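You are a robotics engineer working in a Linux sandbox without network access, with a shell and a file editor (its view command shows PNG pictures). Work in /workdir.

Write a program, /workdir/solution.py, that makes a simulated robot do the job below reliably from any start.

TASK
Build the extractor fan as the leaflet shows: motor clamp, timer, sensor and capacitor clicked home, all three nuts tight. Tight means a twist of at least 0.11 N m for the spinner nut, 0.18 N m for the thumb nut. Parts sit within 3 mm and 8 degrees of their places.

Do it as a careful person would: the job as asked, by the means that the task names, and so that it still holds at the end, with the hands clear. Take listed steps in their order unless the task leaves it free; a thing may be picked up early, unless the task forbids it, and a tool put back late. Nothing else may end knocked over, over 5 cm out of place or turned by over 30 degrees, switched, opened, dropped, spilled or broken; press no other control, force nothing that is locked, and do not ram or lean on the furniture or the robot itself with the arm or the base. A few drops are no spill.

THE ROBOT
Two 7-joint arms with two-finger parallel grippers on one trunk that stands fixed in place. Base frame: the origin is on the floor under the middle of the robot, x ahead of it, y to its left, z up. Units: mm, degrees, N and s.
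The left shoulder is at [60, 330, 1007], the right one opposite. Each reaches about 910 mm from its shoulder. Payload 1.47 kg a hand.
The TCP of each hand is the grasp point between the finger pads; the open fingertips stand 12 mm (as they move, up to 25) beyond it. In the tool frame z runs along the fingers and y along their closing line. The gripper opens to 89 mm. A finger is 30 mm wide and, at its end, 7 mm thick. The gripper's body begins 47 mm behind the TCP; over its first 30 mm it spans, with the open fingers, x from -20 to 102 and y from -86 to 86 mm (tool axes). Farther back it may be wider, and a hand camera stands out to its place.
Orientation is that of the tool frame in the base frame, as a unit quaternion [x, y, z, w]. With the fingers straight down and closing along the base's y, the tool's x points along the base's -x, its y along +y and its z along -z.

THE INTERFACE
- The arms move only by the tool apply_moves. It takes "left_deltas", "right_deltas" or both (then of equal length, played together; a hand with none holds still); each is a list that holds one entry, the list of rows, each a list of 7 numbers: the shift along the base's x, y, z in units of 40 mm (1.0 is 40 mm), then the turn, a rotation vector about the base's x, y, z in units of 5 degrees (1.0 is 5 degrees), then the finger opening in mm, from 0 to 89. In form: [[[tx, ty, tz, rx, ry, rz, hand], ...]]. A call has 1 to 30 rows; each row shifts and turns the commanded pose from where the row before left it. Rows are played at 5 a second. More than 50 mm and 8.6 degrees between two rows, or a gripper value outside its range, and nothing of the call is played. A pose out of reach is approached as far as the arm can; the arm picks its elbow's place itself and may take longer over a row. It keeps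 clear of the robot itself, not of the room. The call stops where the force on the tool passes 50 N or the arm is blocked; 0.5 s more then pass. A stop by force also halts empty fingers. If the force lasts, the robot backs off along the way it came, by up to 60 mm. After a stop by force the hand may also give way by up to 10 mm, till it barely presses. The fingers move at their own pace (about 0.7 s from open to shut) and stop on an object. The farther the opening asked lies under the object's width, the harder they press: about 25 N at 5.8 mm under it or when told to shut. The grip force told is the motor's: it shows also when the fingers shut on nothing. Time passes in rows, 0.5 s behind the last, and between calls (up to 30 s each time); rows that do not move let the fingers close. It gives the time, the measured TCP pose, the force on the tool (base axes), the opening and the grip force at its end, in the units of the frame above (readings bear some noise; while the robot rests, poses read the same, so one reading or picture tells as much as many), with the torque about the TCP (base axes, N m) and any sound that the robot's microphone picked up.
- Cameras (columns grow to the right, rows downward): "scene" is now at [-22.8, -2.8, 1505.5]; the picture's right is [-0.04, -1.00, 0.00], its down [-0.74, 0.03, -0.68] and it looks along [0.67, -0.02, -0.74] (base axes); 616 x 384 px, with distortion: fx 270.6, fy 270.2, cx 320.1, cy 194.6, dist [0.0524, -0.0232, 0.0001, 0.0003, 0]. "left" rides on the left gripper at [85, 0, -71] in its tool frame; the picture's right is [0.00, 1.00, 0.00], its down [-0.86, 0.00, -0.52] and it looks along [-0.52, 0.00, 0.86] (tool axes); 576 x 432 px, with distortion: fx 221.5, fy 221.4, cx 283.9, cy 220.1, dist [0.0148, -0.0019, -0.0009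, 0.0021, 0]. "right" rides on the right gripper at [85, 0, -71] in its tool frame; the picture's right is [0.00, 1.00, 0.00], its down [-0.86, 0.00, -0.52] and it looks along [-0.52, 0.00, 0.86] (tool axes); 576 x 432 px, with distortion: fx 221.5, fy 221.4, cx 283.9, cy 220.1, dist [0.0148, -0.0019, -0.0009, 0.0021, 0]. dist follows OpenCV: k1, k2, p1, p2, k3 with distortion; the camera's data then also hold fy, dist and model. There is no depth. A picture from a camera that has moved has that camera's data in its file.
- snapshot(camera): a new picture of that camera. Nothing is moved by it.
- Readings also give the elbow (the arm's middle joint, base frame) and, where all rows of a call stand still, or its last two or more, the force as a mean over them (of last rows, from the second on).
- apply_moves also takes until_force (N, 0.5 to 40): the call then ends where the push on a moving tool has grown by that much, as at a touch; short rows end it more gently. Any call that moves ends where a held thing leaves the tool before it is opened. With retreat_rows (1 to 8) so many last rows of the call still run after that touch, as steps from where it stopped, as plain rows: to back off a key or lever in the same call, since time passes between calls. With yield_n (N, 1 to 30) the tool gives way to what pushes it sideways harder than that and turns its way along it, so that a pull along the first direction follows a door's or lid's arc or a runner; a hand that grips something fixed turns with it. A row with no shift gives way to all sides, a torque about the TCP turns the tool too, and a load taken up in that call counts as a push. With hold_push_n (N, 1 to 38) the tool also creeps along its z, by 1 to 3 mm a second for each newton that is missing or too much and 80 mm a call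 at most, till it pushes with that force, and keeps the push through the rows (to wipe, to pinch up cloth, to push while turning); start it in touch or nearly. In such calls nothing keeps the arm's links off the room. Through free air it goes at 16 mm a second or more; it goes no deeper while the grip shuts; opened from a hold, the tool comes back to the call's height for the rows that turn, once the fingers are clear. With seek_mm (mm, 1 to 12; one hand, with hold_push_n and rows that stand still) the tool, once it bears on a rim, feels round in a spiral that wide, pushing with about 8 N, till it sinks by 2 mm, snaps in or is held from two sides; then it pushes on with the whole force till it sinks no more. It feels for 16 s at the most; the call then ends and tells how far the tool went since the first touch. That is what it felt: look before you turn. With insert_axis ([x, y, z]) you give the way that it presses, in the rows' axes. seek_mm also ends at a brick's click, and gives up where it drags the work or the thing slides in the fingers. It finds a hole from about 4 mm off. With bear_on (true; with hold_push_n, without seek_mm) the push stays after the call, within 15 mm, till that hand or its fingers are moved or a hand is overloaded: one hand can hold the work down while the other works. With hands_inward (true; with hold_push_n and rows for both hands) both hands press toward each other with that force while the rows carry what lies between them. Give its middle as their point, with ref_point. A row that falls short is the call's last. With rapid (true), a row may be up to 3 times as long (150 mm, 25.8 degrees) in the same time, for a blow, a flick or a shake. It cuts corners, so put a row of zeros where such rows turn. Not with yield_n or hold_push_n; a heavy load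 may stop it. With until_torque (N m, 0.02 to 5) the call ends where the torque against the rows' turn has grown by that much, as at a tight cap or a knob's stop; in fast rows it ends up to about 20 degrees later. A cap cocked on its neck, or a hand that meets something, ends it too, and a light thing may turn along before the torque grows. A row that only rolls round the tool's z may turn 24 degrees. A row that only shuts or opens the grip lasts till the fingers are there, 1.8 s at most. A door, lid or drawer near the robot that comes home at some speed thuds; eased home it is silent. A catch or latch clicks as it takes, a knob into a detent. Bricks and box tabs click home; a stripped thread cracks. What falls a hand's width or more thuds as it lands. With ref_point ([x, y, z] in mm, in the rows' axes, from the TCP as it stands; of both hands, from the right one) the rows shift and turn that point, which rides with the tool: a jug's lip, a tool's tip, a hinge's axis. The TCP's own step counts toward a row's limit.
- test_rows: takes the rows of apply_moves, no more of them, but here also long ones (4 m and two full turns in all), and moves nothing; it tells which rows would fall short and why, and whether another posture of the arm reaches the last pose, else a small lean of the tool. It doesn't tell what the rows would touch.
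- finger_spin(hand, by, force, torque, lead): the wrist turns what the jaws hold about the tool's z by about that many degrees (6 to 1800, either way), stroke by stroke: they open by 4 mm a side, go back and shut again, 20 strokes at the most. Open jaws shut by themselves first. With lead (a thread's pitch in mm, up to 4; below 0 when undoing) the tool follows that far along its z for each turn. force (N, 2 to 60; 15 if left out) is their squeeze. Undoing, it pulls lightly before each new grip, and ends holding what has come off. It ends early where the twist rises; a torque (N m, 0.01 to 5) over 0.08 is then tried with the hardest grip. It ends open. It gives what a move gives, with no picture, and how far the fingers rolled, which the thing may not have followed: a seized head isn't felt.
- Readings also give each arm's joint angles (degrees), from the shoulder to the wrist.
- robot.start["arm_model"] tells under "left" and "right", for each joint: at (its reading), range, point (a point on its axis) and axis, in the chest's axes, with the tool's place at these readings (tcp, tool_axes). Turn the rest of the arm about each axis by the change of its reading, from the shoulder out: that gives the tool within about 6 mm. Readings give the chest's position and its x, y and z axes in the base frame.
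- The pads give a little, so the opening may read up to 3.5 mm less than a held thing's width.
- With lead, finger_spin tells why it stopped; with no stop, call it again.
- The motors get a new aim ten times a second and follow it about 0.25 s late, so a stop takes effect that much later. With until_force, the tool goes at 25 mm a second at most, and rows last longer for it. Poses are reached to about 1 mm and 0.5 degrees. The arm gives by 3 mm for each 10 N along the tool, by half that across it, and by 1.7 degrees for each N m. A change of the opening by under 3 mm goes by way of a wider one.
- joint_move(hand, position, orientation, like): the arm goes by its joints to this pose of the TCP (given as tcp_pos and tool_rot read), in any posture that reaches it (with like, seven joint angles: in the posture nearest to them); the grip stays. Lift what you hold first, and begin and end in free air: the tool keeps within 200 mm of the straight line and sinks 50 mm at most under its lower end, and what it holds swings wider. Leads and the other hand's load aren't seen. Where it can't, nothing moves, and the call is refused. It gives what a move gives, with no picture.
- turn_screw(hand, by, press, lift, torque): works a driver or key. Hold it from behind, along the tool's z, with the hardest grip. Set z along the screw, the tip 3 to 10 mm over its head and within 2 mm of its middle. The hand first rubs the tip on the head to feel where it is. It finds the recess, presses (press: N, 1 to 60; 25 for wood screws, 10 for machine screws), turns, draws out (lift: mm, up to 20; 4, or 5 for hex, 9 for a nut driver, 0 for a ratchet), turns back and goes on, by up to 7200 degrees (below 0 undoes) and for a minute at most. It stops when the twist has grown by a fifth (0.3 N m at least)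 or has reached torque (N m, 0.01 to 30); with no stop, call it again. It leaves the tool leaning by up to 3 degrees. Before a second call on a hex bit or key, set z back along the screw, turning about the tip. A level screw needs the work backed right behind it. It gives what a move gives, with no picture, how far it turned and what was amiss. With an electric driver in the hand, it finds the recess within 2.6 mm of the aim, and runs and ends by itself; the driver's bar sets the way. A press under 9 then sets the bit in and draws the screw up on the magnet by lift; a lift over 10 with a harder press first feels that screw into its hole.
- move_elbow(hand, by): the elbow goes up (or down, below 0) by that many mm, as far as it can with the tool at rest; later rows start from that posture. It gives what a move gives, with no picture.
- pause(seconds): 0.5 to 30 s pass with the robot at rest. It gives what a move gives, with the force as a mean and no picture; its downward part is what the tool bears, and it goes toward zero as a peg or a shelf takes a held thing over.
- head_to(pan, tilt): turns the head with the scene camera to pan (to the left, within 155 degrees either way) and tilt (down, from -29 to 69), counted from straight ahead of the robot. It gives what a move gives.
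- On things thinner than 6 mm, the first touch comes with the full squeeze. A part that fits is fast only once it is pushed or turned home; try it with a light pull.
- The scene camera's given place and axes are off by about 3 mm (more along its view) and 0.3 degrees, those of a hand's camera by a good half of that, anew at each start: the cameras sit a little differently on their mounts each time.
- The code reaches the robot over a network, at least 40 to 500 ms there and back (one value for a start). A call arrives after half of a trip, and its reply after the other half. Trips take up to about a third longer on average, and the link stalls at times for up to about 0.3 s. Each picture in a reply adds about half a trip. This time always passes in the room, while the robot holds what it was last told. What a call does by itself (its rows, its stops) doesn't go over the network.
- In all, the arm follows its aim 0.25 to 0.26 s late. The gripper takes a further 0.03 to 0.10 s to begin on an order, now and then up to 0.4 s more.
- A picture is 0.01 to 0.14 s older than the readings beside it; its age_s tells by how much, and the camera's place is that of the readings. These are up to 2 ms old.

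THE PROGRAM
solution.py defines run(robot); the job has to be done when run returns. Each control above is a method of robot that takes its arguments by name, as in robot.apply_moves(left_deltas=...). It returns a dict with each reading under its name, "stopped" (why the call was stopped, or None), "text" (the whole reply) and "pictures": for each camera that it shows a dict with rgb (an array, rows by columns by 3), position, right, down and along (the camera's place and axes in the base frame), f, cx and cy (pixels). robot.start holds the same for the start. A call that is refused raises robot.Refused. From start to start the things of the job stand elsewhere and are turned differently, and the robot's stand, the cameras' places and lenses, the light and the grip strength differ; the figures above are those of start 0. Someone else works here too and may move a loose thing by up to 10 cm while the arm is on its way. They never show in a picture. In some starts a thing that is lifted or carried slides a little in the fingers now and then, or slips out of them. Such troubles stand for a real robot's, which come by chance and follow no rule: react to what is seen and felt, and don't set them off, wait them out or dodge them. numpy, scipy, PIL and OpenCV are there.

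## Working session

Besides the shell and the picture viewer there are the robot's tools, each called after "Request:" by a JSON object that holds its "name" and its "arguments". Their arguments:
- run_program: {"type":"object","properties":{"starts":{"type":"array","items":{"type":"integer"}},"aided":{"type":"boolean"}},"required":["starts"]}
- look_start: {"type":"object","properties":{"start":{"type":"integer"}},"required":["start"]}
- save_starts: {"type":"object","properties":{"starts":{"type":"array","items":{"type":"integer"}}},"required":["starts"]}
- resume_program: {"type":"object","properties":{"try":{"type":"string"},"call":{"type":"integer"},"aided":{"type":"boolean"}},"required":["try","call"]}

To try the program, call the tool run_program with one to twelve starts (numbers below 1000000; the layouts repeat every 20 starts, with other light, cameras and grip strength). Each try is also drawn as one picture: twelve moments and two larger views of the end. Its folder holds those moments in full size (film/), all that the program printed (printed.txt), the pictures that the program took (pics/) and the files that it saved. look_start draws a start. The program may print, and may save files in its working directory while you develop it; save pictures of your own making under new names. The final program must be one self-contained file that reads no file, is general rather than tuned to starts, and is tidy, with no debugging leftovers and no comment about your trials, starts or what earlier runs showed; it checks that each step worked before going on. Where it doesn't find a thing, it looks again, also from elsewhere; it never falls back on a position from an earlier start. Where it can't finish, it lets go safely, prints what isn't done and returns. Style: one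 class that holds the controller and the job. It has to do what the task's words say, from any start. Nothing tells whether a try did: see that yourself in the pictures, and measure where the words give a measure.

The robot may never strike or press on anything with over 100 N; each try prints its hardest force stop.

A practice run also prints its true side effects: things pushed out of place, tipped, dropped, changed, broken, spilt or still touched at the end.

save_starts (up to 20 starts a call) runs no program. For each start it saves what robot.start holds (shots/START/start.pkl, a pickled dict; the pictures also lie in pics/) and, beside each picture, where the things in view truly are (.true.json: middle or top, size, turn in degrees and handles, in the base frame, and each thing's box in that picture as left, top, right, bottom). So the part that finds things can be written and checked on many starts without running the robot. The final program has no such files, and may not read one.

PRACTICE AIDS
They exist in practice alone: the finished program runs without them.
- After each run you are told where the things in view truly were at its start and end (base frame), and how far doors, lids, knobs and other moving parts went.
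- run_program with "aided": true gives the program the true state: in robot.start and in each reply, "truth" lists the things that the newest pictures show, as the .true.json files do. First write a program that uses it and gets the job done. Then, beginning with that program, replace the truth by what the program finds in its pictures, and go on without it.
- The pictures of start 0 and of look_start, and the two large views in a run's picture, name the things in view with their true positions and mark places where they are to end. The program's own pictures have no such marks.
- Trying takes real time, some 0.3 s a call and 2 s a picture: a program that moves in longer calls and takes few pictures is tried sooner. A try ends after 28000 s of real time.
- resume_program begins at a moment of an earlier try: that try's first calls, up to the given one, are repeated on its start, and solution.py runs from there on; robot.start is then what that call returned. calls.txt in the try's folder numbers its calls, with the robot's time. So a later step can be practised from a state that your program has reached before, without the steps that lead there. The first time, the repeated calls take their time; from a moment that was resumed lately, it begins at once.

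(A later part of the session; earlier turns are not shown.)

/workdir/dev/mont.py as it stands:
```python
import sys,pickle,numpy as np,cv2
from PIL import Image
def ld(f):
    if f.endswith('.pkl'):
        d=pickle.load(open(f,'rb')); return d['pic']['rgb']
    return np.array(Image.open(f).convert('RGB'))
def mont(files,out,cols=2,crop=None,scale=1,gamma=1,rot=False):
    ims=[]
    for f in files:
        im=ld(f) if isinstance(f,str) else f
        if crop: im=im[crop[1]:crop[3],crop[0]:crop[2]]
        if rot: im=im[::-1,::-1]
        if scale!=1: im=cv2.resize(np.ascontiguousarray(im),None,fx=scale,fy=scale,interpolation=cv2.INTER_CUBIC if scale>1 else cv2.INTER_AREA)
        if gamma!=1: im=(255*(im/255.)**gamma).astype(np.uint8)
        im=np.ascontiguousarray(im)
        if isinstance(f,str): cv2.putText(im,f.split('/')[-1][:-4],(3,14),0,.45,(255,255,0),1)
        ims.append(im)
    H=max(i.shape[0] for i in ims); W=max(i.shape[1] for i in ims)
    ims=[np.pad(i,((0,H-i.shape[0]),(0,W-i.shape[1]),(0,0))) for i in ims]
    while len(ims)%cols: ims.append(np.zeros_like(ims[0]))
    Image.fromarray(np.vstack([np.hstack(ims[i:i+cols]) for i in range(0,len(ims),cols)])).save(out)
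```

View /workdir/dev/t.png

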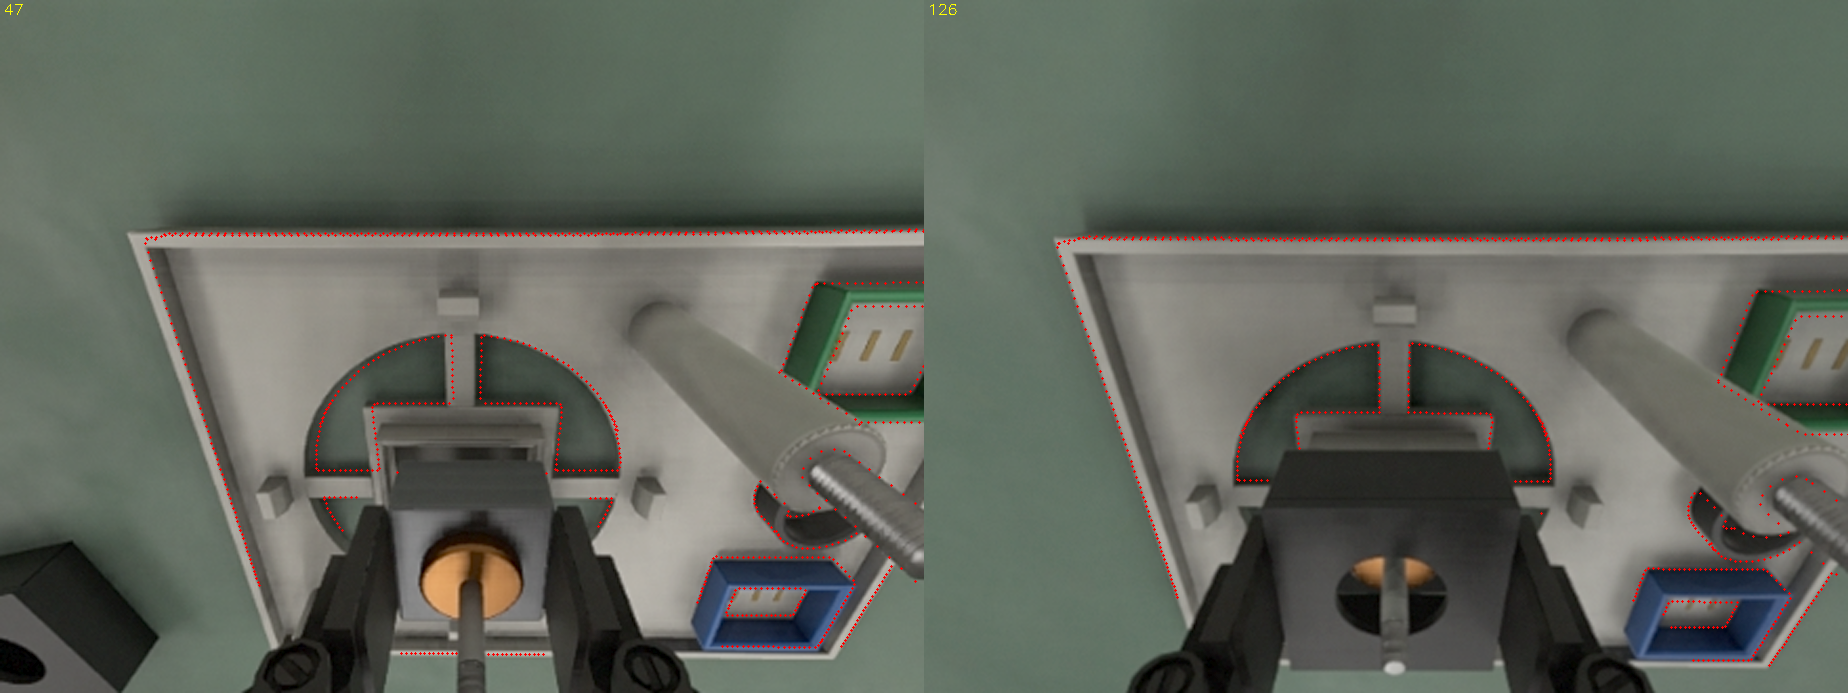

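```bash
cd /workdir/dev; ls; wc -l src/*; cat src/1_geometry.py src/2_models.py
```

```text
base.py
cam.py
colstat.py
exp1.py
fing.py
fing2.py
fith.py
fith2.py
fitp.py
hooks.py
hpar.pkl
hpar2.pkl
layouts.py
link.py
lv.py
mask89.npy
mk.sh
mont.py
pp.sh
rect.py
run1.py
run2.py
run3.py
run4.py
run5.py
run6.py
scenes0.png
scenes1.png
src
t.png
t2.png
tdet.py
tplan.py
vis.py
  158 src/1_geometry.py
  163 src/2_models.py
  255 src/3_vision.py
  615 src/4_builder.py
 1191 total
"""Builds the extractor fan from the parts on the table, in the leaflet's order.

Every thing is modelled by a few prisms. The models are found in the pictures by colour and
shape, measured on their edges, and used to plan grasps that are in reach and clear of the
rest. Poses are 4 x 4 matrices; units are mm, degrees, N and N m.
"""
from collections import namedtuple
from functools import lru_cache
from itertools import product
from types import SimpleNamespace

import cv2
import numpy as np
from numpy.linalg import inv, norm
from scipy.spatial.transform import Rotation


# ---------------------------------------------------------------- poses and shapes

def pose(position=(0, 0, 0), yaw=0, turn=None):
    """A pose from a position and either a yaw or a rotation vector."""
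    matrix = np.eye(4)
    vector = np.array([0, 0, yaw] if turn is None else turn, float)
    matrix[:3, :3] = Rotation.from_rotvec(vector, degrees=True).as_matrix()
    matrix[:3, 3] = position
    return matrix


def carried(frame, points):
    return points @ frame[:3, :3].T + frame[:3, 3]


def raised(frame, height):
    return pose((0, 0, height)) @ frame


def turn_between(start, goal):
    return Rotation.from_matrix(goal[:3, :3] @ start[:3, :3].T).as_rotvec(degrees=True)


def wrapped(angle, period=360):
    return (angle + period / 2) % period - period / 2


def heading(frame):
    """The yaw of a frame, told by its y axis, which for a tool is the closing line."""
    return np.degrees(np.arctan2(-frame[0, 1], frame[1, 1]))


def upright(frame, height):
    """The frame stood level at a height."""
    return pose((*frame[:2, 3], height), heading(frame))


def box(length, width, x=0, y=0):
    return np.array([[-1, -1], [1, -1], [1, 1], [-1, 1]]) * [length / 2, width / 2] + [x, y]


def disc(diameter, x=0, y=0):
    return np.array([x, y, diameter / 2])


# A prism from z = low to high in the frame `at`; outline and hole are discs or convex polygons.
Prism = namedtuple("Prism", "colour outline low high hole at", defaults=(None, np.eye(4)))


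def placed(prisms, frame):
    return [prism._replace(at=frame @ prism.at) for prism in prisms]


def corners(prism):
    shape = prism.outline if prism.outline.ndim == 2 else box(*[2 * prism.outline[2]] * 2, *prism.outline[:2])
    return carried(prism.at, np.array([(x, y, z) for x, y in shape for z in (prism.low, prism.high)]))


def side_normals(polygon):
    sides = np.diff(polygon, axis=0, append=polygon[:1])
    return sides[:, ::-1] * (1, -1) / np.hypot(*sides.T)[:, None]


def outside(shape, points):
    """How far points lie outside a flat shape (below zero: inside)."""
    if shape.ndim == 1:
        return np.hypot(points[:, 0] - shape[0], points[:, 1] - shape[1]) - shape[2]
    normals = side_normals(shape)
    return (points[:, :2] @ normals.T - (shape * normals).sum(1)).max(1)


def distances(prism, points):
    local = carried(inv(prism.at), points)
    aside = outside(prism.outline, local)
    if prism.hole is not None:
        aside = np.maximum(aside, -outside(prism.hole, local))
    beyond = np.maximum(local[:, 2] - prism.high, prism.low - local[:, 2])
    return np.hypot(np.maximum(aside, 0), np.maximum(beyond, 0))


def crossing(shape, eye, rays):
    """Where rays enter and leave the endless column over a flat shape."""
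    if shape.ndim == 1:
        start = eye[:2] - shape[:2]
        a, b = rays[:, 0] ** 2 + rays[:, 1] ** 2 + 1e-12, rays[:, :2] @ start
        square = b * b - a * (start @ start - shape[2] ** 2)
        root = np.sqrt(np.maximum(square, 0))
        return np.where(square > 0, (-b - root) / a, np.inf), (root - b) / a
    normals = side_normals(shape)
    slope = normals @ rays[:, :2].T + 1e-12
    steps = ((shape - eye[:2]) * normals).sum(1)[:, None] / slope
    return np.where(slope < 0, steps, -np.inf).max(0), np.where(slope > 0, steps, np.inf).min(0)


def cast(prisms, eye, rays):
    """For each ray: the depth of its first hit, the prism hit (or -1), and if on an end face."""
    depth, index = np.full(len(rays), np.inf), np.full(len(rays), -1)
    on_end = np.zeros(len(rays), bool)
    for number, prism in enumerate(prisms):
        start, ways = (eye - prism.at[:3, 3]) @ prism.at[:3, :3], rays @ prism.at[:3, :3]
        ends = (np.array([[prism.low], [prism.high]]) - start[2]) / (ways[:, 2] + 1e-12)
        enter, leave = crossing(prism.outline, start, ways)
        enter, leave = np.maximum(enter, ends.min(0)), np.minimum(leave, ends.max(0))
        if prism.hole is not None:
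            gap_start, gap_end = crossing(prism.hole, start, ways)
            enter = np.where((enter >= gap_start) & (enter < gap_end), gap_end, enter)
        hit = (enter < leave) & (enter > 0) & (enter < depth)
        depth[hit], index[hit], on_end[hit] = enter[hit], number, (enter == ends.min(0))[hit]
    return depth, index, on_end


def along(start, end, spacing):
    """Points spread over a line, each with the line's direction."""
    start, end = np.array(start, float), np.array(end, float)
    count = max(1, int(norm(end - start) / spacing))
    points = start + (end - start) * (np.arange(count)[:, None] + 0.5) / count
    return np.hstack([points, 0 * points + (end - start) / norm(end - start)])


def contour(prism, eye, spacing):
    """Points on all edges of a prism, and on its silhouette for that eye, with their directions."""
    lines, levels = [], (prism.low, prism.high)
    for shape in (prism.outline, prism.hole):
        if shape is None:
            continue
        if shape.ndim == 2:
            uprights = shape
            for (start, end), z in product(zip(shape, np.roll(shape, -1, 0)), levels):
                lines.append(along((*start, z), (*end, z), spacing))
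        else:
            angles = np.linspace(0, 2 * np.pi, max(12, int(2 * np.pi * shape[2] / spacing)), False)
            ring = np.c_[np.cos(angles), np.sin(angles), 0 * angles]
            lines += [np.c_[ring * shape[2] + (*shape[:2], z), np.cross((0, 0, 1), ring)] for z in levels]
            x, y = carried(inv(prism.at), eye)[:2] - shape[:2]
            angles = np.arctan2(y, x) + np.array([1, -1]) * np.arccos(min(1, shape[2] / np.hypot(x, y)))
            uprights = shape[:2] + shape[2] * np.c_[np.cos(angles), np.sin(angles)]
        lines += [along((*foot, prism.low), (*foot, prism.high), spacing) for foot in uprights]
    lines = np.vstack(lines)
    return np.c_[carried(prism.at, lines[:, :3]), lines[:, 3:] @ prism.at[:3, :3].T]


# ---------------------------------------------------------------- the fan and its parts

TABLE = np.array([78.0, 98, 84])
WHITE, GREY, BLACK = (150, 148, 142), (82, 84, 84), (40, 41, 41)
IRON, STEEL, BRASS, COPPER = (59, 60, 58), (111, 110, 105), (107, 87, 30), (115, 68, 34)
BLUE, GREEN, ORANGE, BORE = (54, 85, 139), (50, 109, 68), (171, 98, 38), (40, 20, 5)
FAN_X, SOCKET_X, SOCKET_Y, POST = -34, 74, 46, 50.91


def housing_prisms():
    prisms = [Prism(WHITE, box(216, 148), 0, 4.3, disc(100, FAN_X)),
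              Prism(WHITE, box(215.6, 147.6), 0, 12, box(210, 142)),
              Prism(WHITE, box(47, 47, FAN_X), 4.3, 14, box(41, 41, FAN_X)),
              Prism(BLACK, disc(29.5, SOCKET_X), 4.3, 16.3, disc(23, SOCKET_X))]
    prisms += [Prism(WHITE, box(*size, FAN_X), 0, 4.3) for size in ((104, 8), (8, 104), (56, 56))]
    for colour, side in ((GREEN, 1), (BLUE, -1)):
        socket, post = (SOCKET_X, side * SOCKET_Y), (FAN_X + side * POST, side * POST)
        prisms += [Prism(colour, box(41, 33, *socket), 4.3, 16.3, box(35, 27, *socket)),
                   Prism(WHITE, disc(14, *post), 4.3, 74), Prism(STEEL, disc(6, *post), 74, 94)]
    return prisms


def impeller_prisms():
    blade = np.array([[12, -5.6], [43.5, -13], [43.5, 13], [12, 5.6]])
    pitch = pose(turn=(19.4, 0, 0))
    return [Prism(ORANGE, disc(30), 0, 21.7), Prism(BORE, disc(6.3), 0.1, 21.8)] + [
        Prism(ORANGE, blade, -1, 1, at=pose((0, 0, 5.5), yaw) @ pitch) for yaw in range(0, 360, 60)]


def grille_prisms():
    prisms = [Prism(WHITE, disc(117), 0, 3, disc(101)), Prism(WHITE, disc(29), 0, 21)]
    prisms += [Prism(WHITE, box(2 * np.sqrt(52 ** 2 - y * y), 2.5, 0, y), 0, 3) for y in range(-40, 41, 10)]
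    for ear in (POST, -POST):
        prisms += [Prism(WHITE, disc(24, ear, ear), 0, 3, disc(7.8, ear, ear)),
                   Prism(WHITE, box(14, 15.7, np.sign(ear) * 59), 0, 3, at=pose(yaw=45))]
    return prisms


# A way to pinch a thing: the closing line's directions in its frame, the width met, the height
# of the fingertips, the pinched point, and that point's offset along the closing line.
Pinch = namedtuple("Pinch", "directions width height point offset", defaults=((0, 0), 0))
# period: the turn after which the thing looks the same; seat: its place in the housing;
# entry: how far over the seat it has to be lined up; thread: how far over it a nut comes to rest.
Kind = namedtuple("Kind", "prisms radius period pinches seat entry clicks thread torque",
                  defaults=((), None, 0, False, 0, 0))
ROUND = 15
ANY, SQUARE = range(0, 360, ROUND), range(0, 360, 90)
MODULE_PINCHES = [Pinch((0, 180), 26, 19), Pinch((90, 270), 34, 19)]
HOUSING, LEAFLET = "fan housing", "leaflet"

PARTS = {
    "motor": Kind([Prism(IRON, box(39, 39), 0.3, 21.4), Prism(COPPER, disc(24.6), 22, 29.7),
                   Prism(STEEL, disc(5.8), 29.7, 59.5)],
                  29, 90, [Pinch(SQUARE, 40, 12.5)], (FAN_X, 0, 6), 8.5),
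    "motor clamp": Kind([Prism(BLACK, box(54.8, 54.8), 0, 25, disc(25))],
                        39, 90, [Pinch(SQUARE, 54.5, 8)], (FAN_X, 0, 6), 8.5, True),
    "timer": Kind([Prism(GREEN, box(32.8, 24.8), 0.6, 35.4)],
                  22, 180, MODULE_PINCHES, (SOCKET_X, SOCKET_Y, 6), 12, True),
    "sensor": Kind([Prism(BLUE, box(32.8, 24.8), 0.6, 35.4)],
                   22, 180, MODULE_PINCHES, (SOCKET_X, -SOCKET_Y, 6), 12, True),
    "capacitor": Kind([Prism(BLACK, disc(21.8), 0.5, 39.4), Prism(WHITE, disc(17), 30, 40)],
                      11, ROUND, [Pinch(ANY, 22, 20)], (SOCKET_X, 0, 6), 12, True),
    "impeller": Kind(impeller_prisms(), 45, 60, [Pinch(ANY, 30, 14)], (FAN_X, 0, 34), 32),
    "spinner nut": Kind([Prism(BLACK, disc(25.8), 0.6, 15.2)],
                        13, ROUND, [Pinch(ANY, 25.5, 3)], (FAN_X, 0, 56), 10, False, 6, 0.15),
    "duct ring": Kind([Prism(GREY, disc(107.4), 0, 69.5, disc(100))], 54, ROUND,
                      [Pinch(ANY, 5.5, 50, offset=offset) for offset in (50.85, -50.85)], (FAN_X, 0, 6), 8.5),
    "grille": Kind(grille_prisms(), 84, 180, [Pinch(ANY, 29.7, 7)], (FAN_X, 0, 76), 18),
    **{name: Kind([Prism(BRASS, disc(26), 0.8, 15)], 13, ROUND, [Pinch(ANY, 26, 3)],
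                  (FAN_X + post, post, 79), 15, False, 8, 0.23)
       for name, post in (("first thumb nut", POST), ("second thumb nut", -POST))},
}
KINDS = {
    HOUSING: Kind(housing_prisms(), 131, 360,
                  [Pinch(ANY, 14, 48, (FAN_X + post, post)) for post in (POST, -POST)]),
    LEAFLET: Kind([Prism(WHITE, np.array([[-96, 0], [97, 0], [38, 265]]), -210, 210,
                         at=pose(turn=(90, 0, 0)))], 231, 120),
    **PARTS,
}


# ---------------------------------------------------------------- the arms and hands

SHOULDERS = {"left": np.array([60.0, 330, 1007]), "right": np.array([60.0, -330, 1007])}
FINGERS_DOWN = pose(turn=(0, 180, 0))
CAMERA_MOUNT = np.array([[0, -0.8559, -0.5172, 85], [1, 0, 0, 0], [0, -0.5172, 0.8559, -71], [0, 0, 0, 1]])
WRIST_BACK, WRIST_ASIDE, FULL_STRETCH = 247, 76, 640


def tool_pose(position, yaw, lean=0):
    """Fingers down, closing along y turned by yaw, and leaning towards the camera's side."""
    return pose(position, yaw) @ pose(turn=(0, lean, 0)) @ FINGERS_DOWN


def fingertip(opening):
    """How far the fingertips stand beyond the TCP."""
    return np.sqrt(55 ** 2 - (opening / 2 - 9) ** 2) - 30


def bearing(hand, position):
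    x, y = position[:2] - SHOULDERS[hand][:2]
    return np.degrees(np.arctan2(y, x))


def roll(hand, tool):
    """The tool's yaw against the arm: the last joint is in the middle of its range at 180."""
    return (heading(tool) - bearing(hand, tool[:3, 3])) % 360


def stretch(hand, tool):
    """The distance from the shoulder to the wrist joint."""
    way = SHOULDERS[hand] - carried(tool, np.array([0, 0, -WRIST_BACK]))
    x, y, z = way @ tool[:3, :3]
    return np.hypot(np.hypot(x, y) - WRIST_ASIDE, z)


def finger_blocks(opening):
    """The lowest and highest corners of blocks that enclose the fingers and their links."""
    steps = ((15.5, 0, 7.5, 37, 0), (15.5, 0, 11.5, 45, 17), (18, 0, 20, 60, 34), (18, 10, 41, 68, 47))
    half, tip = opening / 2, fingertip(opening)
    return [((-x, side * (half + inner), tip - back), (x, side * (half + outer), tip - front))
            for side in (1, -1) for x, inner, outer, back, front in steps]


BODY_BLOCKS = [((-20, -65, -77), (20, 65, -47)), ((-38, -65, -140), (38, 65, -72)),
               ((20, -32, -110), (105, 32, -47)), ((-55, -55, -300), (55, 55, -140))]


@lru_cache(None)
def hand_surface(opening):
    """Points spread over the hand, in the tool frame."""
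    points = []
    for blocks, spacing in ((finger_blocks(opening), 8), (BODY_BLOCKS[:3], 12), (BODY_BLOCKS[3:], 30)):
        for low, high in blocks:
            axes = [np.linspace(a, b, int(abs(b - a) / spacing) + 2) for a, b in zip(low, high)]
            grid = np.array(list(product(*axes)))
            points.append(grid[(np.isclose(grid, low) | np.isclose(grid, high)).any(1)])
    return np.vstack(points)


def pad_edges(opening):
    """The sharp edges of the fingers, as points, directions and ways out of the finger."""
    edges = (((-14.41, 0.05, -5.7), (-14.41, 0.05, -31.7), (0, -1, 0)),
             ((10.4, 0.05, -1.69), (-10.4, 0.05, -1.69), (0, -1, 0)),
             ((15.95, 6.93, -4.85), (15.95, 6.93, -16.85), (0, 1, 0)),
             ((15.95, 3.2, -2.85), (15.95, 5.6, -2.85), (0, 0, 1)),
             ((8.01, 13.84, -21), (8.01, 13.84, -33), (0, 1, 0)))
    lines = []
    for start, end, out in edges:
        line = along(start, end, min(1.6, norm(np.subtract(end, start)) / 5))
        line[:, :3] += (0, opening / 2, fingertip(opening))
        lines.append(np.c_[line, np.tile(out, (len(line), 1))])
    lines = np.vstack(lines)
    return np.vstack([lines, lines * np.tile((1, -1, 1), 3)])


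def grasp_pose(pinch, direction, lean):
    """The tool in the thing's frame; the lowest corner of the fingertips keeps its height."""
    lift = 8 * np.cos(np.radians(lean)) + 15 * np.sin(np.radians(abs(lean)))
    middle = pose((*pinch.point, pinch.height + lift), direction) @ tool_pose((0, pinch.offset, 0), 0, lean)
    return middle @ pose((0, 0, 8 - fingertip(pinch.width)))
```

```bash
cd /workdir/dev; cat src/3_vision.py; cat hooks.py; cat mk.sh; cat lv.py
```

```text
# ---------------------------------------------------------------- pictures

CELL = 2.5
MAP_X, MAP_Y = np.arange(250, 1150, CELL), np.arange(-900, 900, CELL)


def camera_pose(picture):
    frame = pose(picture["position"])
    frame[:3, :3] = Rotation.from_matrix(np.c_[picture["right"], picture["down"], picture["along"]]).as_matrix()
    return frame


def pixels(view, points):
    """Where points show in a view; those far out of its field go off the picture."""
    local, lens = carried(inv(view.camera), points), view.lens
    x, y = np.moveaxis(np.clip(local[..., :2] / np.maximum(local[..., 2:], 1), -2, 2), -1, 0)
    k1, k2, p1, p2, k3 = lens["dist"]
    r = x * x + y * y
    gain = 1 + np.polyval((k3, k2, k1, 0), np.minimum(r, 3))
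    return np.stack([lens["f"] * (x * gain + 2 * p1 * x * y + p2 * (r + 2 * x * x)) + lens["cx"],
                     lens["fy"] * (y * gain + 2 * p2 * x * y + p1 * (r + 2 * y * y)) + lens["cy"]], -1)


def sampled(image, spots, method=cv2.INTER_LINEAR):
    """The image at a table of pixel positions, and zero off the picture."""
    return cv2.remap(image, spots.astype(np.float32), None, method)


def make_view(picture, camera, hands):
    """A picture ready for use; `hands` holds the pose and the blocks of each hand that may show."""
    image = cv2.GaussianBlur(picture["rgb"].astype(np.float32), (0, 0), 0.6)
    view = SimpleNamespace(lens=picture, camera=camera, eye=camera[:3, 3], image=image, map=None)
    clear = np.ones(image.shape[:2], np.uint8)
    for tool, blocks in hands:
        if norm(tool[:3, 3] - view.eye) < 130:
            clear[int(picture["cy"] + 0.7 * picture["fy"]):] = 0
        for low, high in blocks:
            points = carried(tool, np.array(list(product(*zip(low, high)))))
            if carried(inv(camera), points)[:, 2].min() > 10:
                cv2.fillConvexPoly(clear, cv2.convexHull(pixels(view, points).round().astype(np.int32)), 0)
    view.clear = cv2.erode(clear, np.ones((7, 7), np.uint8), borderValue=0)
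    return view


def tints(colours, table):
    """Colours as two hues and a brightness, all zero for the table's own colour."""
    ratio = np.log((colours + 4) / (table + 4))
    tint = np.stack([3 * (ratio[..., 0] - ratio[..., 1]), 3 * (ratio[..., 2] - ratio[..., 1]), ratio.mean(-1)], -1)
    return (tint / np.sqrt(1 + (tint * tint).sum(-1, keepdims=True) / 2)).astype(np.float32)


def map_points(height, rows=slice(None), columns=slice(None)):
    x, y = np.meshgrid(MAP_X[rows], MAP_Y[columns], indexing="ij")
    return np.stack([x, y, np.full_like(x, height)], -1)


def lay_on_table(view, height):
    """Gives the view its map: the tints that it shows on the table's plane, and where it sees it."""
    spots = pixels(view, map_points(height))
    blur = max(0.3, 0.4 * CELL * view.lens["f"] / (view.eye[2] - height))
    colours = sampled(cv2.GaussianBlur(view.image, (0, 0), blur), spots)
    view.seen = sampled(view.clear, spots, cv2.INTER_NEAREST) > 0
    hue = tints(colours, TABLE)
    greenish = view.seen & (abs(hue[..., 0] + hue[..., 1]) < 0.55) & (norm(hue, axis=2) < 0.75)
    view.map = tints(colours, np.median(colours[greenish], 0) if greenish.sum() > 200 else TABLE)
    view.bare = view.seen & (norm(view.map[..., :2], axis=2) < 0.25) & (abs(view.map[..., 2]) < 0.33)


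def table_outline(views):
    """The map's cells that lie on the table top."""
    bare = np.any([view.bare for view in views], 0) & np.all([view.bare | ~view.seen for view in views], 0)
    top = cv2.morphologyEx(bare.astype(np.uint8), cv2.MORPH_OPEN, np.ones((15, 15)))
    if not top.any():
        raise RuntimeError("the table is not in sight")
    return cv2.fillConvexPoly(top, cv2.convexHull(cv2.findNonZero(top)), 1) > 0


def shadow_window(prisms, eye, height, margin):
    """The rows and columns of the map that prisms cover for an eye."""
    points = np.vstack([corners(prism) for prism in prisms])
    share = (eye[2] - height) / np.maximum(eye[2] - points[:, 2:], 0.4 * (eye[2] - height))
    cells = (eye[:2] + (points[:, :2] - eye[:2]) * share - (MAP_X[0], MAP_Y[0])) / CELL
    low, high = (np.clip(ends, 0, (len(MAP_X), len(MAP_Y))).astype(int)
                 for ends in (cells.min(0) - margin, cells.max(0) + margin + 1))
    return slice(low[0], high[0]), slice(low[1], high[1])


def drawn(prisms, eye, height, window):
    """The tints that prisms would give in a window of the map, and which cells they cover."""
    points = map_points(height, *window)
    _, index, on_end = cast(prisms, eye, points.reshape(-1, 3) - eye)
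    colours = np.array([prism.colour for prism in prisms] + [TABLE])[index]
    colours[(index >= 0) & ~on_end] *= 0.7
    colours = cv2.GaussianBlur(colours.reshape(points.shape), (0, 0), 0.7)
    return tints(colours, TABLE), (index >= 0).reshape(points.shape[:2])


def covered(prisms, view, height):
    """The cells of the map that prisms cover in a view, with a border."""
    cells, window = np.zeros(view.seen.shape, np.uint8), shadow_window(prisms, view.eye, height, 1)
    if cells[window].size:
        cells[window] = drawn(prisms, view.eye, height, window)[1]
    return cv2.dilate(cells, np.ones((5, 5))) > 0


def share_seen(prisms, view, usable, height):
    cells = covered(prisms, view, height)
    return (cells & usable).sum() / max(1, cells.sum())


def likeness(prisms, views, free, height, reach):
    """How like the maps the prisms look, from 0 to 1, when shifted by up to `reach` cells."""
    def slid(image, patch):
        return cv2.matchTemplate(image.astype(np.float32), patch.astype(np.float32), cv2.TM_CCORR)

    alike, total, full = np.zeros((2 * reach + 1,) * 2), 1e-6, 0
    border = 3 + int(np.ptp(corners(prisms[0]), axis=0).max() / 30)
    for view, usable in zip(views, free):
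        window = rows, columns = shadow_window(prisms, view.eye, height, border + 1)
        if not usable[window].any():
            continue
        patch, body = drawn(prisms, view.eye, height, window)
        near = cv2.dilate(body.astype(np.uint8), np.ones((2 * border + 1,) * 2))
        around = rows.start - reach, rows.stop + reach, columns.start - reach, columns.stop + reach
        seen = cut(usable, *around)
        shown, energy = cut(view.map, *around) * seen[..., None], (patch * patch).sum(2)
        weight = 1 / norm(view.eye - prisms[0].at[:3, 3])
        alike = alike + weight * 2 * slid(shown, patch)
        total = total + weight * (slid((shown * shown).sum(2), near) + slid(seen, energy))
        full = max(full, weight * 2 * energy.sum())
    return alike / np.maximum(total, 0.6 * full)


def cut(image, top, bottom, left, right):
    """A window of an image, filled with zeros where it lies beyond it."""
    window = np.zeros((bottom - top, right - left, *image.shape[2:]), image.dtype)
    inner = image[max(top, 0):bottom, max(left, 0):right]
    window[max(-top, 0):, max(-left, 0):][:inner.shape[0], :inner.shape[1]] = inner
    return window


def likely_places(kind, views, free, height, count):
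    """The places where the maps have the most of a thing's main colours."""
    wanted = tints(0.85 * np.array([prism.colour for prism in kind.prisms[:2]]), TABLE)
    alike, seen = 0, 0.3
    for view, usable in zip(views, free):
        match = 2 * view.map @ wanted.T / ((view.map ** 2).sum(2, keepdims=True) + (wanted ** 2).sum(1))
        alike, seen = alike + np.maximum(match.max(2), 0) ** 2 * usable, seen + usable
    size = min(kind.radius, 100) / CELL
    score, places = cv2.GaussianBlur(alike / seen, (0, 0), 0.6 * size), []
    for _ in range(count):
        row, column = np.unravel_index(score.argmax(), score.shape)
        places.append((MAP_X[row], MAP_Y[column], height))
        cv2.circle(score, (int(column), int(row)), int(size + 10), -1, -1)
    return places


def best_match(prisms, guesses, views, free, height, reach):
    """The best likeness, and its pose, near any of the guessed poses."""
    best = (-1, None)
    for guess in guesses:
        score = likeness(placed(prisms, guess), views, free, height, reach)
        row, column = np.unravel_index(score.argmax(), score.shape)
        if score[row, column] > best[0]:
            best = score[row, column], pose(((row - reach) * CELL, (column - reach) * CELL, 0)) @ guess
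    return best


def detect(prisms, kind, views, free, height, places):
    """The best likeness of a thing, and its pose, in any turn near any of the places."""
    step = 15 if kind.radius > 40 else 22.5
    yaws = np.arange(0, kind.period, step) - kind.period // 2 // step * step
    guesses = [pose(place, yaw) for place in places for yaw in yaws]
    score, found = best_match(prisms, guesses, views, free, height, int((30 + kind.radius / 3) / CELL))
    for spread in (step, step / 2, step / 4, step / 8):
        turns = (0,) if kind.period == ROUND else (0, -spread, spread)
        score, found = best_match(prisms, [found @ pose(yaw=yaw) for yaw in turns], views, free, height, 8)
    return score, found


def edge_normals(view, lines):
    """Where points on edges show, and the picture's directions across those edges."""
    spots = pixels(view, lines[:, :3])
    ways = pixels(view, lines[:, :3] + 0.1 * lines[:, 3:6]) - spots
    return spots, ways[:, ::-1] * (-1, 1) / (norm(ways, axis=1)[:, None] + 1e-12)


def visible_edges(view, prisms, others):
    """The points where prisms should stand out in a view, with the change of colour across them."""
    spacing = 2.5 * norm(view.eye - prisms[0].at[:3, 3]) / view.lens["f"]
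    lines = np.vstack([contour(prism, view.eye, spacing) for prism in prisms])
    lines = lines[sampled(view.clear, pixels(view, lines[None, :, :3]), cv2.INTER_NEAREST)[0] > 0]
    scene, rays = prisms + others, lines[:, :3] - view.eye
    lines = lines[cast(scene, view.eye, rays)[0] > 1 - 0.4 / norm(rays, axis=1)]
    rays = lines[:, :3] - view.eye
    aside = np.cross(rays, lines[:, 3:])
    aside *= 0.8 / view.lens["f"] * norm(rays, axis=1)[:, None] / (norm(aside, axis=1)[:, None] + 1e-12)
    colours = np.array([prism.colour for prism in scene] + [TABLE])
    change = colours[cast(scene, view.eye, rays + aside)[1]] - colours[cast(scene, view.eye, rays - aside)[1]]
    keep = abs(change).max(1, initial=0) > 0
    return np.c_[lines, aside][keep], change[keep]


def edge_offsets(view, spots, normals, change, radius):
    """How far along the normals the picture's edges lie, and how strong they are."""
    steps = np.arange(-radius - 1, radius + 1.01, 0.25)
    line, aside = spots[:, None] + steps[:, None] * normals[:, None], normals[:, None, ::-1] * (1, -1)
    profile = sum(sampled(view.image, line + shift * aside, cv2.INTER_CUBIC) for shift in (-0.7, 0, 0.7)) / 3
    slope, steps = profile[:, 4:] - profile[:, :-4], steps[2:-2]
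    signed = (slope * (change / norm(change, axis=1)[:, None])[:, None]).sum(2)
    slope = np.where(abs(change.mean(1))[:, None] > 25, signed, norm(slope, axis=2))
    before, here, after = slope[:, :-2], slope[:, 1:-1], slope[:, 2:]
    merit = np.where((here >= before) & (here > after), here * np.exp(-(steps[1:-1] / radius) ** 2), 0)
    best = np.arange(len(spots)), merit.argmax(1)
    bend = np.minimum(before[best] - 2 * here[best] + after[best], -1e-6)
    offsets = steps[1:-1][best[1]] + 0.25 * np.clip(0.5 * (before[best] - after[best]) / bend, -1, 1)
    return offsets, np.where(merit[best] > 0, here[best], 0)


def align(views, edges, frame, spread, radii):
    """The motion that lays edges on those in the views, and the share of them that agree.

    edges(view, motion) gives points, directions and ways across, with the change of colour that
    way. spread tells how uncertain the shifts and turns are, in the axes of the frame.
    """
    def motion(amounts):
        return frame @ pose(amounts[:3], turn=amounts[3:]) @ inv(frame)

    spread, amounts, agreement = np.array(spread, float), np.zeros(6), 0
    for radius in radii:
        now, rows = motion(amounts), []
        nudges = [motion(amounts + 0.01 * step) @ inv(now) for step in np.diag(spread)]
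        for view in views:
            lines, change = edges(view, now)
            if len(lines):
                spots, normals = edge_normals(view, lines)
                normals *= np.sign(((pixels(view, lines[:, :3] + 0.1 * lines[:, 6:]) - spots) * normals).sum(1))[:, None]
                slopes = [((pixels(view, carried(nudge, lines[:, :3])) - spots) * normals).sum(1) / 0.01
                          for nudge in nudges]
                rows.append(np.column_stack([*slopes, *edge_offsets(view, spots, normals, change, radius)]))
        if sum(map(len, rows)) < 8:
            return now, 0
        rows = np.vstack(rows)
        slopes, offsets, strength = rows[:, :6], rows[:, 6], rows[:, 7]
        weights = trust = np.clip((strength - 2) / 8, 0, 1)
        for _ in range(6):
            step = np.linalg.solve(slopes.T @ (slopes * weights[:, None]) + np.eye(6),
                                   slopes.T @ (offsets * weights) - amounts / np.maximum(spread, 1e-9))
            misfit = offsets - slopes @ step
            weights = trust / (1 + (4 * misfit / radius) ** 2)
        amounts += step * spread
        agreement = np.mean((abs(misfit) < 0.8) & (strength > 3))
    return motion(amounts), agreement




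# ================= development only =================
import pickle, time, traceback
_L = open('log.txt', 'w')
_TN = {'fan housing': HOUSING, 'fan motor': 'motor', 'motor clamp': 'motor clamp', 'timer module': 'timer', 'humidity sensor': 'sensor', 'capacitor': 'capacitor', 'impeller': 'impeller', 'spinner nut': 'spinner nut', 'duct ring': 'duct ring', 'fan grille': 'grille', 'thumb nut': 'thumb nut', 'fan leaflet': LEAFLET}
_D = [0]
def _f(x):
    if isinstance(x, np.ndarray) and x.shape == (4, 4):
        z = x[:3, 2] * np.sign(x[2, 2])
        return '<%.1f %.1f %.1f y%.1f t%.1f>' % (*x[:3, 3], heading(x), np.degrees(np.arccos(min(1, z[2]))))
    if isinstance(x, Plan): return 'Plan(%s %s w%g g%s -> %s)' % (x.name, x.hand, x.pinch.width, _f(x.grasp), _f(x.goal))
    if isinstance(x, (float, np.floating)): return '%.2f' % x
    if isinstance(x, SimpleNamespace): return 'v%s' % getattr(x, 'n', '')
    if isinstance(x, Prism): return 'P'
    if isinstance(x, np.ndarray): return str(x.round(2).tolist()) if x.size < 8 else 'arr'
    if isinstance(x, (list, tuple)): return '[' + ' '.join(map(_f, x[:6])) + ']'
    return str(x)
def log(*a): print(' ' * _D[0] + ' '.join(map(_f, a)), file=_L, flush=True)
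class Proxy:
    def __init__(s, r): s.r = r; s.start = r.start; s.Refused = r.Refused; s.n = 0; s.pic = None; s.truth = None
    def __getattr__(s, k):
        def call(**kw):
            s.n += 1; R = getattr(s.r, k)(**kw)
            if k == 'snapshot': s.pic = R['pictures'][kw['camera']]; s.truth = R.get('truth'); return R
            h = kw.get('hand') or ('left' if 'left_deltas' in kw else 'right')
            x = {a: b for a, b in R.items() if not a.startswith(('left_', 'right_', 'chest', 'head', 'truth', 'text', 'pictures', 'left joints', 'right joints')) and a != 't' and b is not None}
            log('.%d %s t%.0f %s n%s p%s F%s M%s o%s %s' % (s.n, k[:5], R['t'], h[0], len(kw.get(h + '_deltas', [[]])[0]), R[h + '_tcp_pos'], R[h + '_force'], R[h + '_moment'][2], R[h + '_opening'], str(x).replace('the force on the tool changed by as much as was asked','TOUCH')[:260] if x else ''))
            return R
        return call
class Logged(FanBuilder):
    def keep(s, v, hand):
        v.n = s.robot.n; p = dict(s.robot.pic); p['rgb'] = cv2.imencode('.png', p['rgb'])[1]
        pickle.dump(dict(pic=p, hand=hand, camera=v.camera, tool=s.tool(hand) if hand in SHOULDERS else None, opening=s.readings.get(hand + '_opening'), loose=dict(s.loose), fitted=dict(s.fitted), in_hand=s.in_hand, held=s.held and (s.held.name, s.held.grasp), truth=s.robot.truth, table=None if s.table is None else np.packbits(s.table), stack=[f.name for f in traceback.extract_stack() if f.name in _W]), open('v%03d.pkl' % v.n, 'wb'))
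    def look(s, hand):
        new = hand not in s.mount; v = super().look(hand); s.keep(v, hand)
        log('look', v, hand, 'bias', s.bias[hand][0], *(('mount', s.mount[hand][:3, 3] - CAMERA_MOUNT[:3, 3]) if new and hand in s.mount else ()))
        return v
    def measure(s, views, prisms, guess, spread, others, frame=None, *a):
        r = super().measure(views, prisms, guess, spread, others, frame, *a); F = guess if frame is None else frame
        log('measure', [n for n, k in KINDS.items() if k.prisms is prisms][0], F[:3, :3].T @ (r[0] - guess)[:3, 3], F[:3, :3].T @ turn_between(guess, r[0]), r[1]); return r
    def review(s, views, focus=None):
        b = dict(s.loose); super().review(views, focus)
        for n in KINDS:
            if (n in b) != (n in s.loose) or n in b and norm((b[n] - s.loose[n])[:3, 3]) > 8: log('CHANGE', n, b.get(n), s.loose.get(n))
        for t in s.robot.truth or ():
            n = _TN[t['name']]; c = [(norm(f[:2, 3] - t['centre'][:2]), m) for m, f in s.loose.items() if m == n or n == 'thumb nut' and n in m]
            if c and min(c)[0] > 6 and t['foot_top_z'][0] < 743 or t['tilt'] > 3 and t['foot_top_z'][0] < 743: log('TRUTH differs', n, t['centre'], t['yaw'], t['tilt'])
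    def lower(s, hand, *a):
        r = super().lower(hand, *a)
        if s.in_hand is not None and HOUSING in s.loose and s.held.name in PARTS:
            e = inv(s.seat(s.held.name)) @ s.tool(hand) @ s.in_hand
            if norm(e[:2, 3]) < 20: log('LOW', s.held.name, e, r)
        return r
    def confirm(s, name, hand):
        r = super().confirm(name, hand)
        log('TRUTH', [(t['name'], t['centre'], t['yaw'], t['tilt'], t['foot_top_z']) for t in s.robot.truth or () if _TN[t['name']] in (HOUSING, name) or _TN[t['name']] == name[-9:]]); return r
_W = 'survey plan_to_seat plan_relay take set_down bring_housing_near insert click screw confirm fit sight_housing check_hold settle recover'.split()
def _wrap(k):
    f = getattr(Logged, k, None)
    if f is None: return
    def g(s, *a, **kw):
        quiet = k in ('settle', 'check_hold', 'sight_housing', 'recover', 'plan_to_seat')
        if not quiet: log('>' + k, *a)
        _D[0] += 1
        try: r = f(s, *a, **kw)
        except Exception as e:
            _D[0] -= 1; log('!' + k, repr(e)); raise
        _D[0] -= 1
        if k == 'settle': log('settled', (a[1] - s.tool(a[0]) @ a[2])[:3, 3], turn_between(s.tool(a[0]) @ a[2], a[1]))
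        elif r is not None and not quiet: log('<' + k, r)
        return r
    setattr(Logged, k, g)
for _k in _W: _wrap(_k)
def run(robot):
    t0 = time.time(); b = Logged(Proxy(robot))
    try: b.build()
    except Exception: traceback.print_exc(); log(traceback.format_exc())
    log('END', b.done, 'real %.0f cpu %.0f' % (time.time() - t0, time.process_time()))
#!/bin/bash
cd /workdir/dev; cat src/[1-9]_*.py > ../solution.py
[ "$1" = final ] || cat hooks.py >> ../solution.py
python3 -m py_compile ../solution.py && wc -l ../solution.py
import sys,glob,pickle,time; sys.path.insert(0,'/workdir/dev')
for f in sorted(glob.glob('/workdir/dev/src/[1234]_*.py')): exec(open(f).read())
from mont import mont
def lv(run,n):
    d=pickle.load(open(glob.glob(f'/workdir/runs/{run}*/v{n:03d}.pkl')[0],'rb')); d['pic']['rgb']=cv2.imdecode(d['pic']['rgb'],1)
    v=make_view(d['pic'],d['camera'],[(d['tool'],finger_blocks(d['opening']))] if d['tool'] is not None else []); v.d=d; v.n=n; return v
def allv(run): return [int(f[-7:-4]) for f in sorted(glob.glob(f'/workdir/runs/{run}*/v???.pkl'))]
def state(v):
    b=FanBuilder(SimpleNamespace(start={})); d=v.d; b.loose=dict(d['loose']); b.fitted=dict(d['fitted']); b.in_hand=d['in_hand']; b.tool=lambda h:d['tool']
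    if d['held']: b.held=Plan(d['held'][0],d['hand'],None,d['held'][1],None)
    if d['table'] is not None: b.table=np.unpackbits(d['table'])[:len(MAP_X)*len(MAP_Y)].reshape(len(MAP_X),-1)>0
    return b
def show(v,crop=(0,0,576,432),s=1,g=.7,pts=None):
    im=cv2.resize(v.lens['rgb'][crop[1]:crop[3],crop[0]:crop[2]],None,fx=s,fy=s,interpolation=cv2.INTER_CUBIC); im=(255*(im/255.)**g).astype(np.uint8)
    if pts is not None:
        for q in pixels(v,pts[:,:3]): cv2.circle(im,tuple(np.round((q-crop[:2]+.5)*s-.5).astype(int)),1,(255,0,0),-1)
    cv2.putText(im,str(v.n),(3,14),0,.5,(255,255,0),1); return im
if __name__=='__main__':
    a=sys.argv; crop=(188,170,388,380) if a[2]=='c' else (0,0,576,432)
    mont([show(lv(a[1],int(n)),crop,2.4 if a[2]=='c' else 1) for n in a[3:]],'/workdir/dev/t.png',4 if a[2]=='c' else 3)
```

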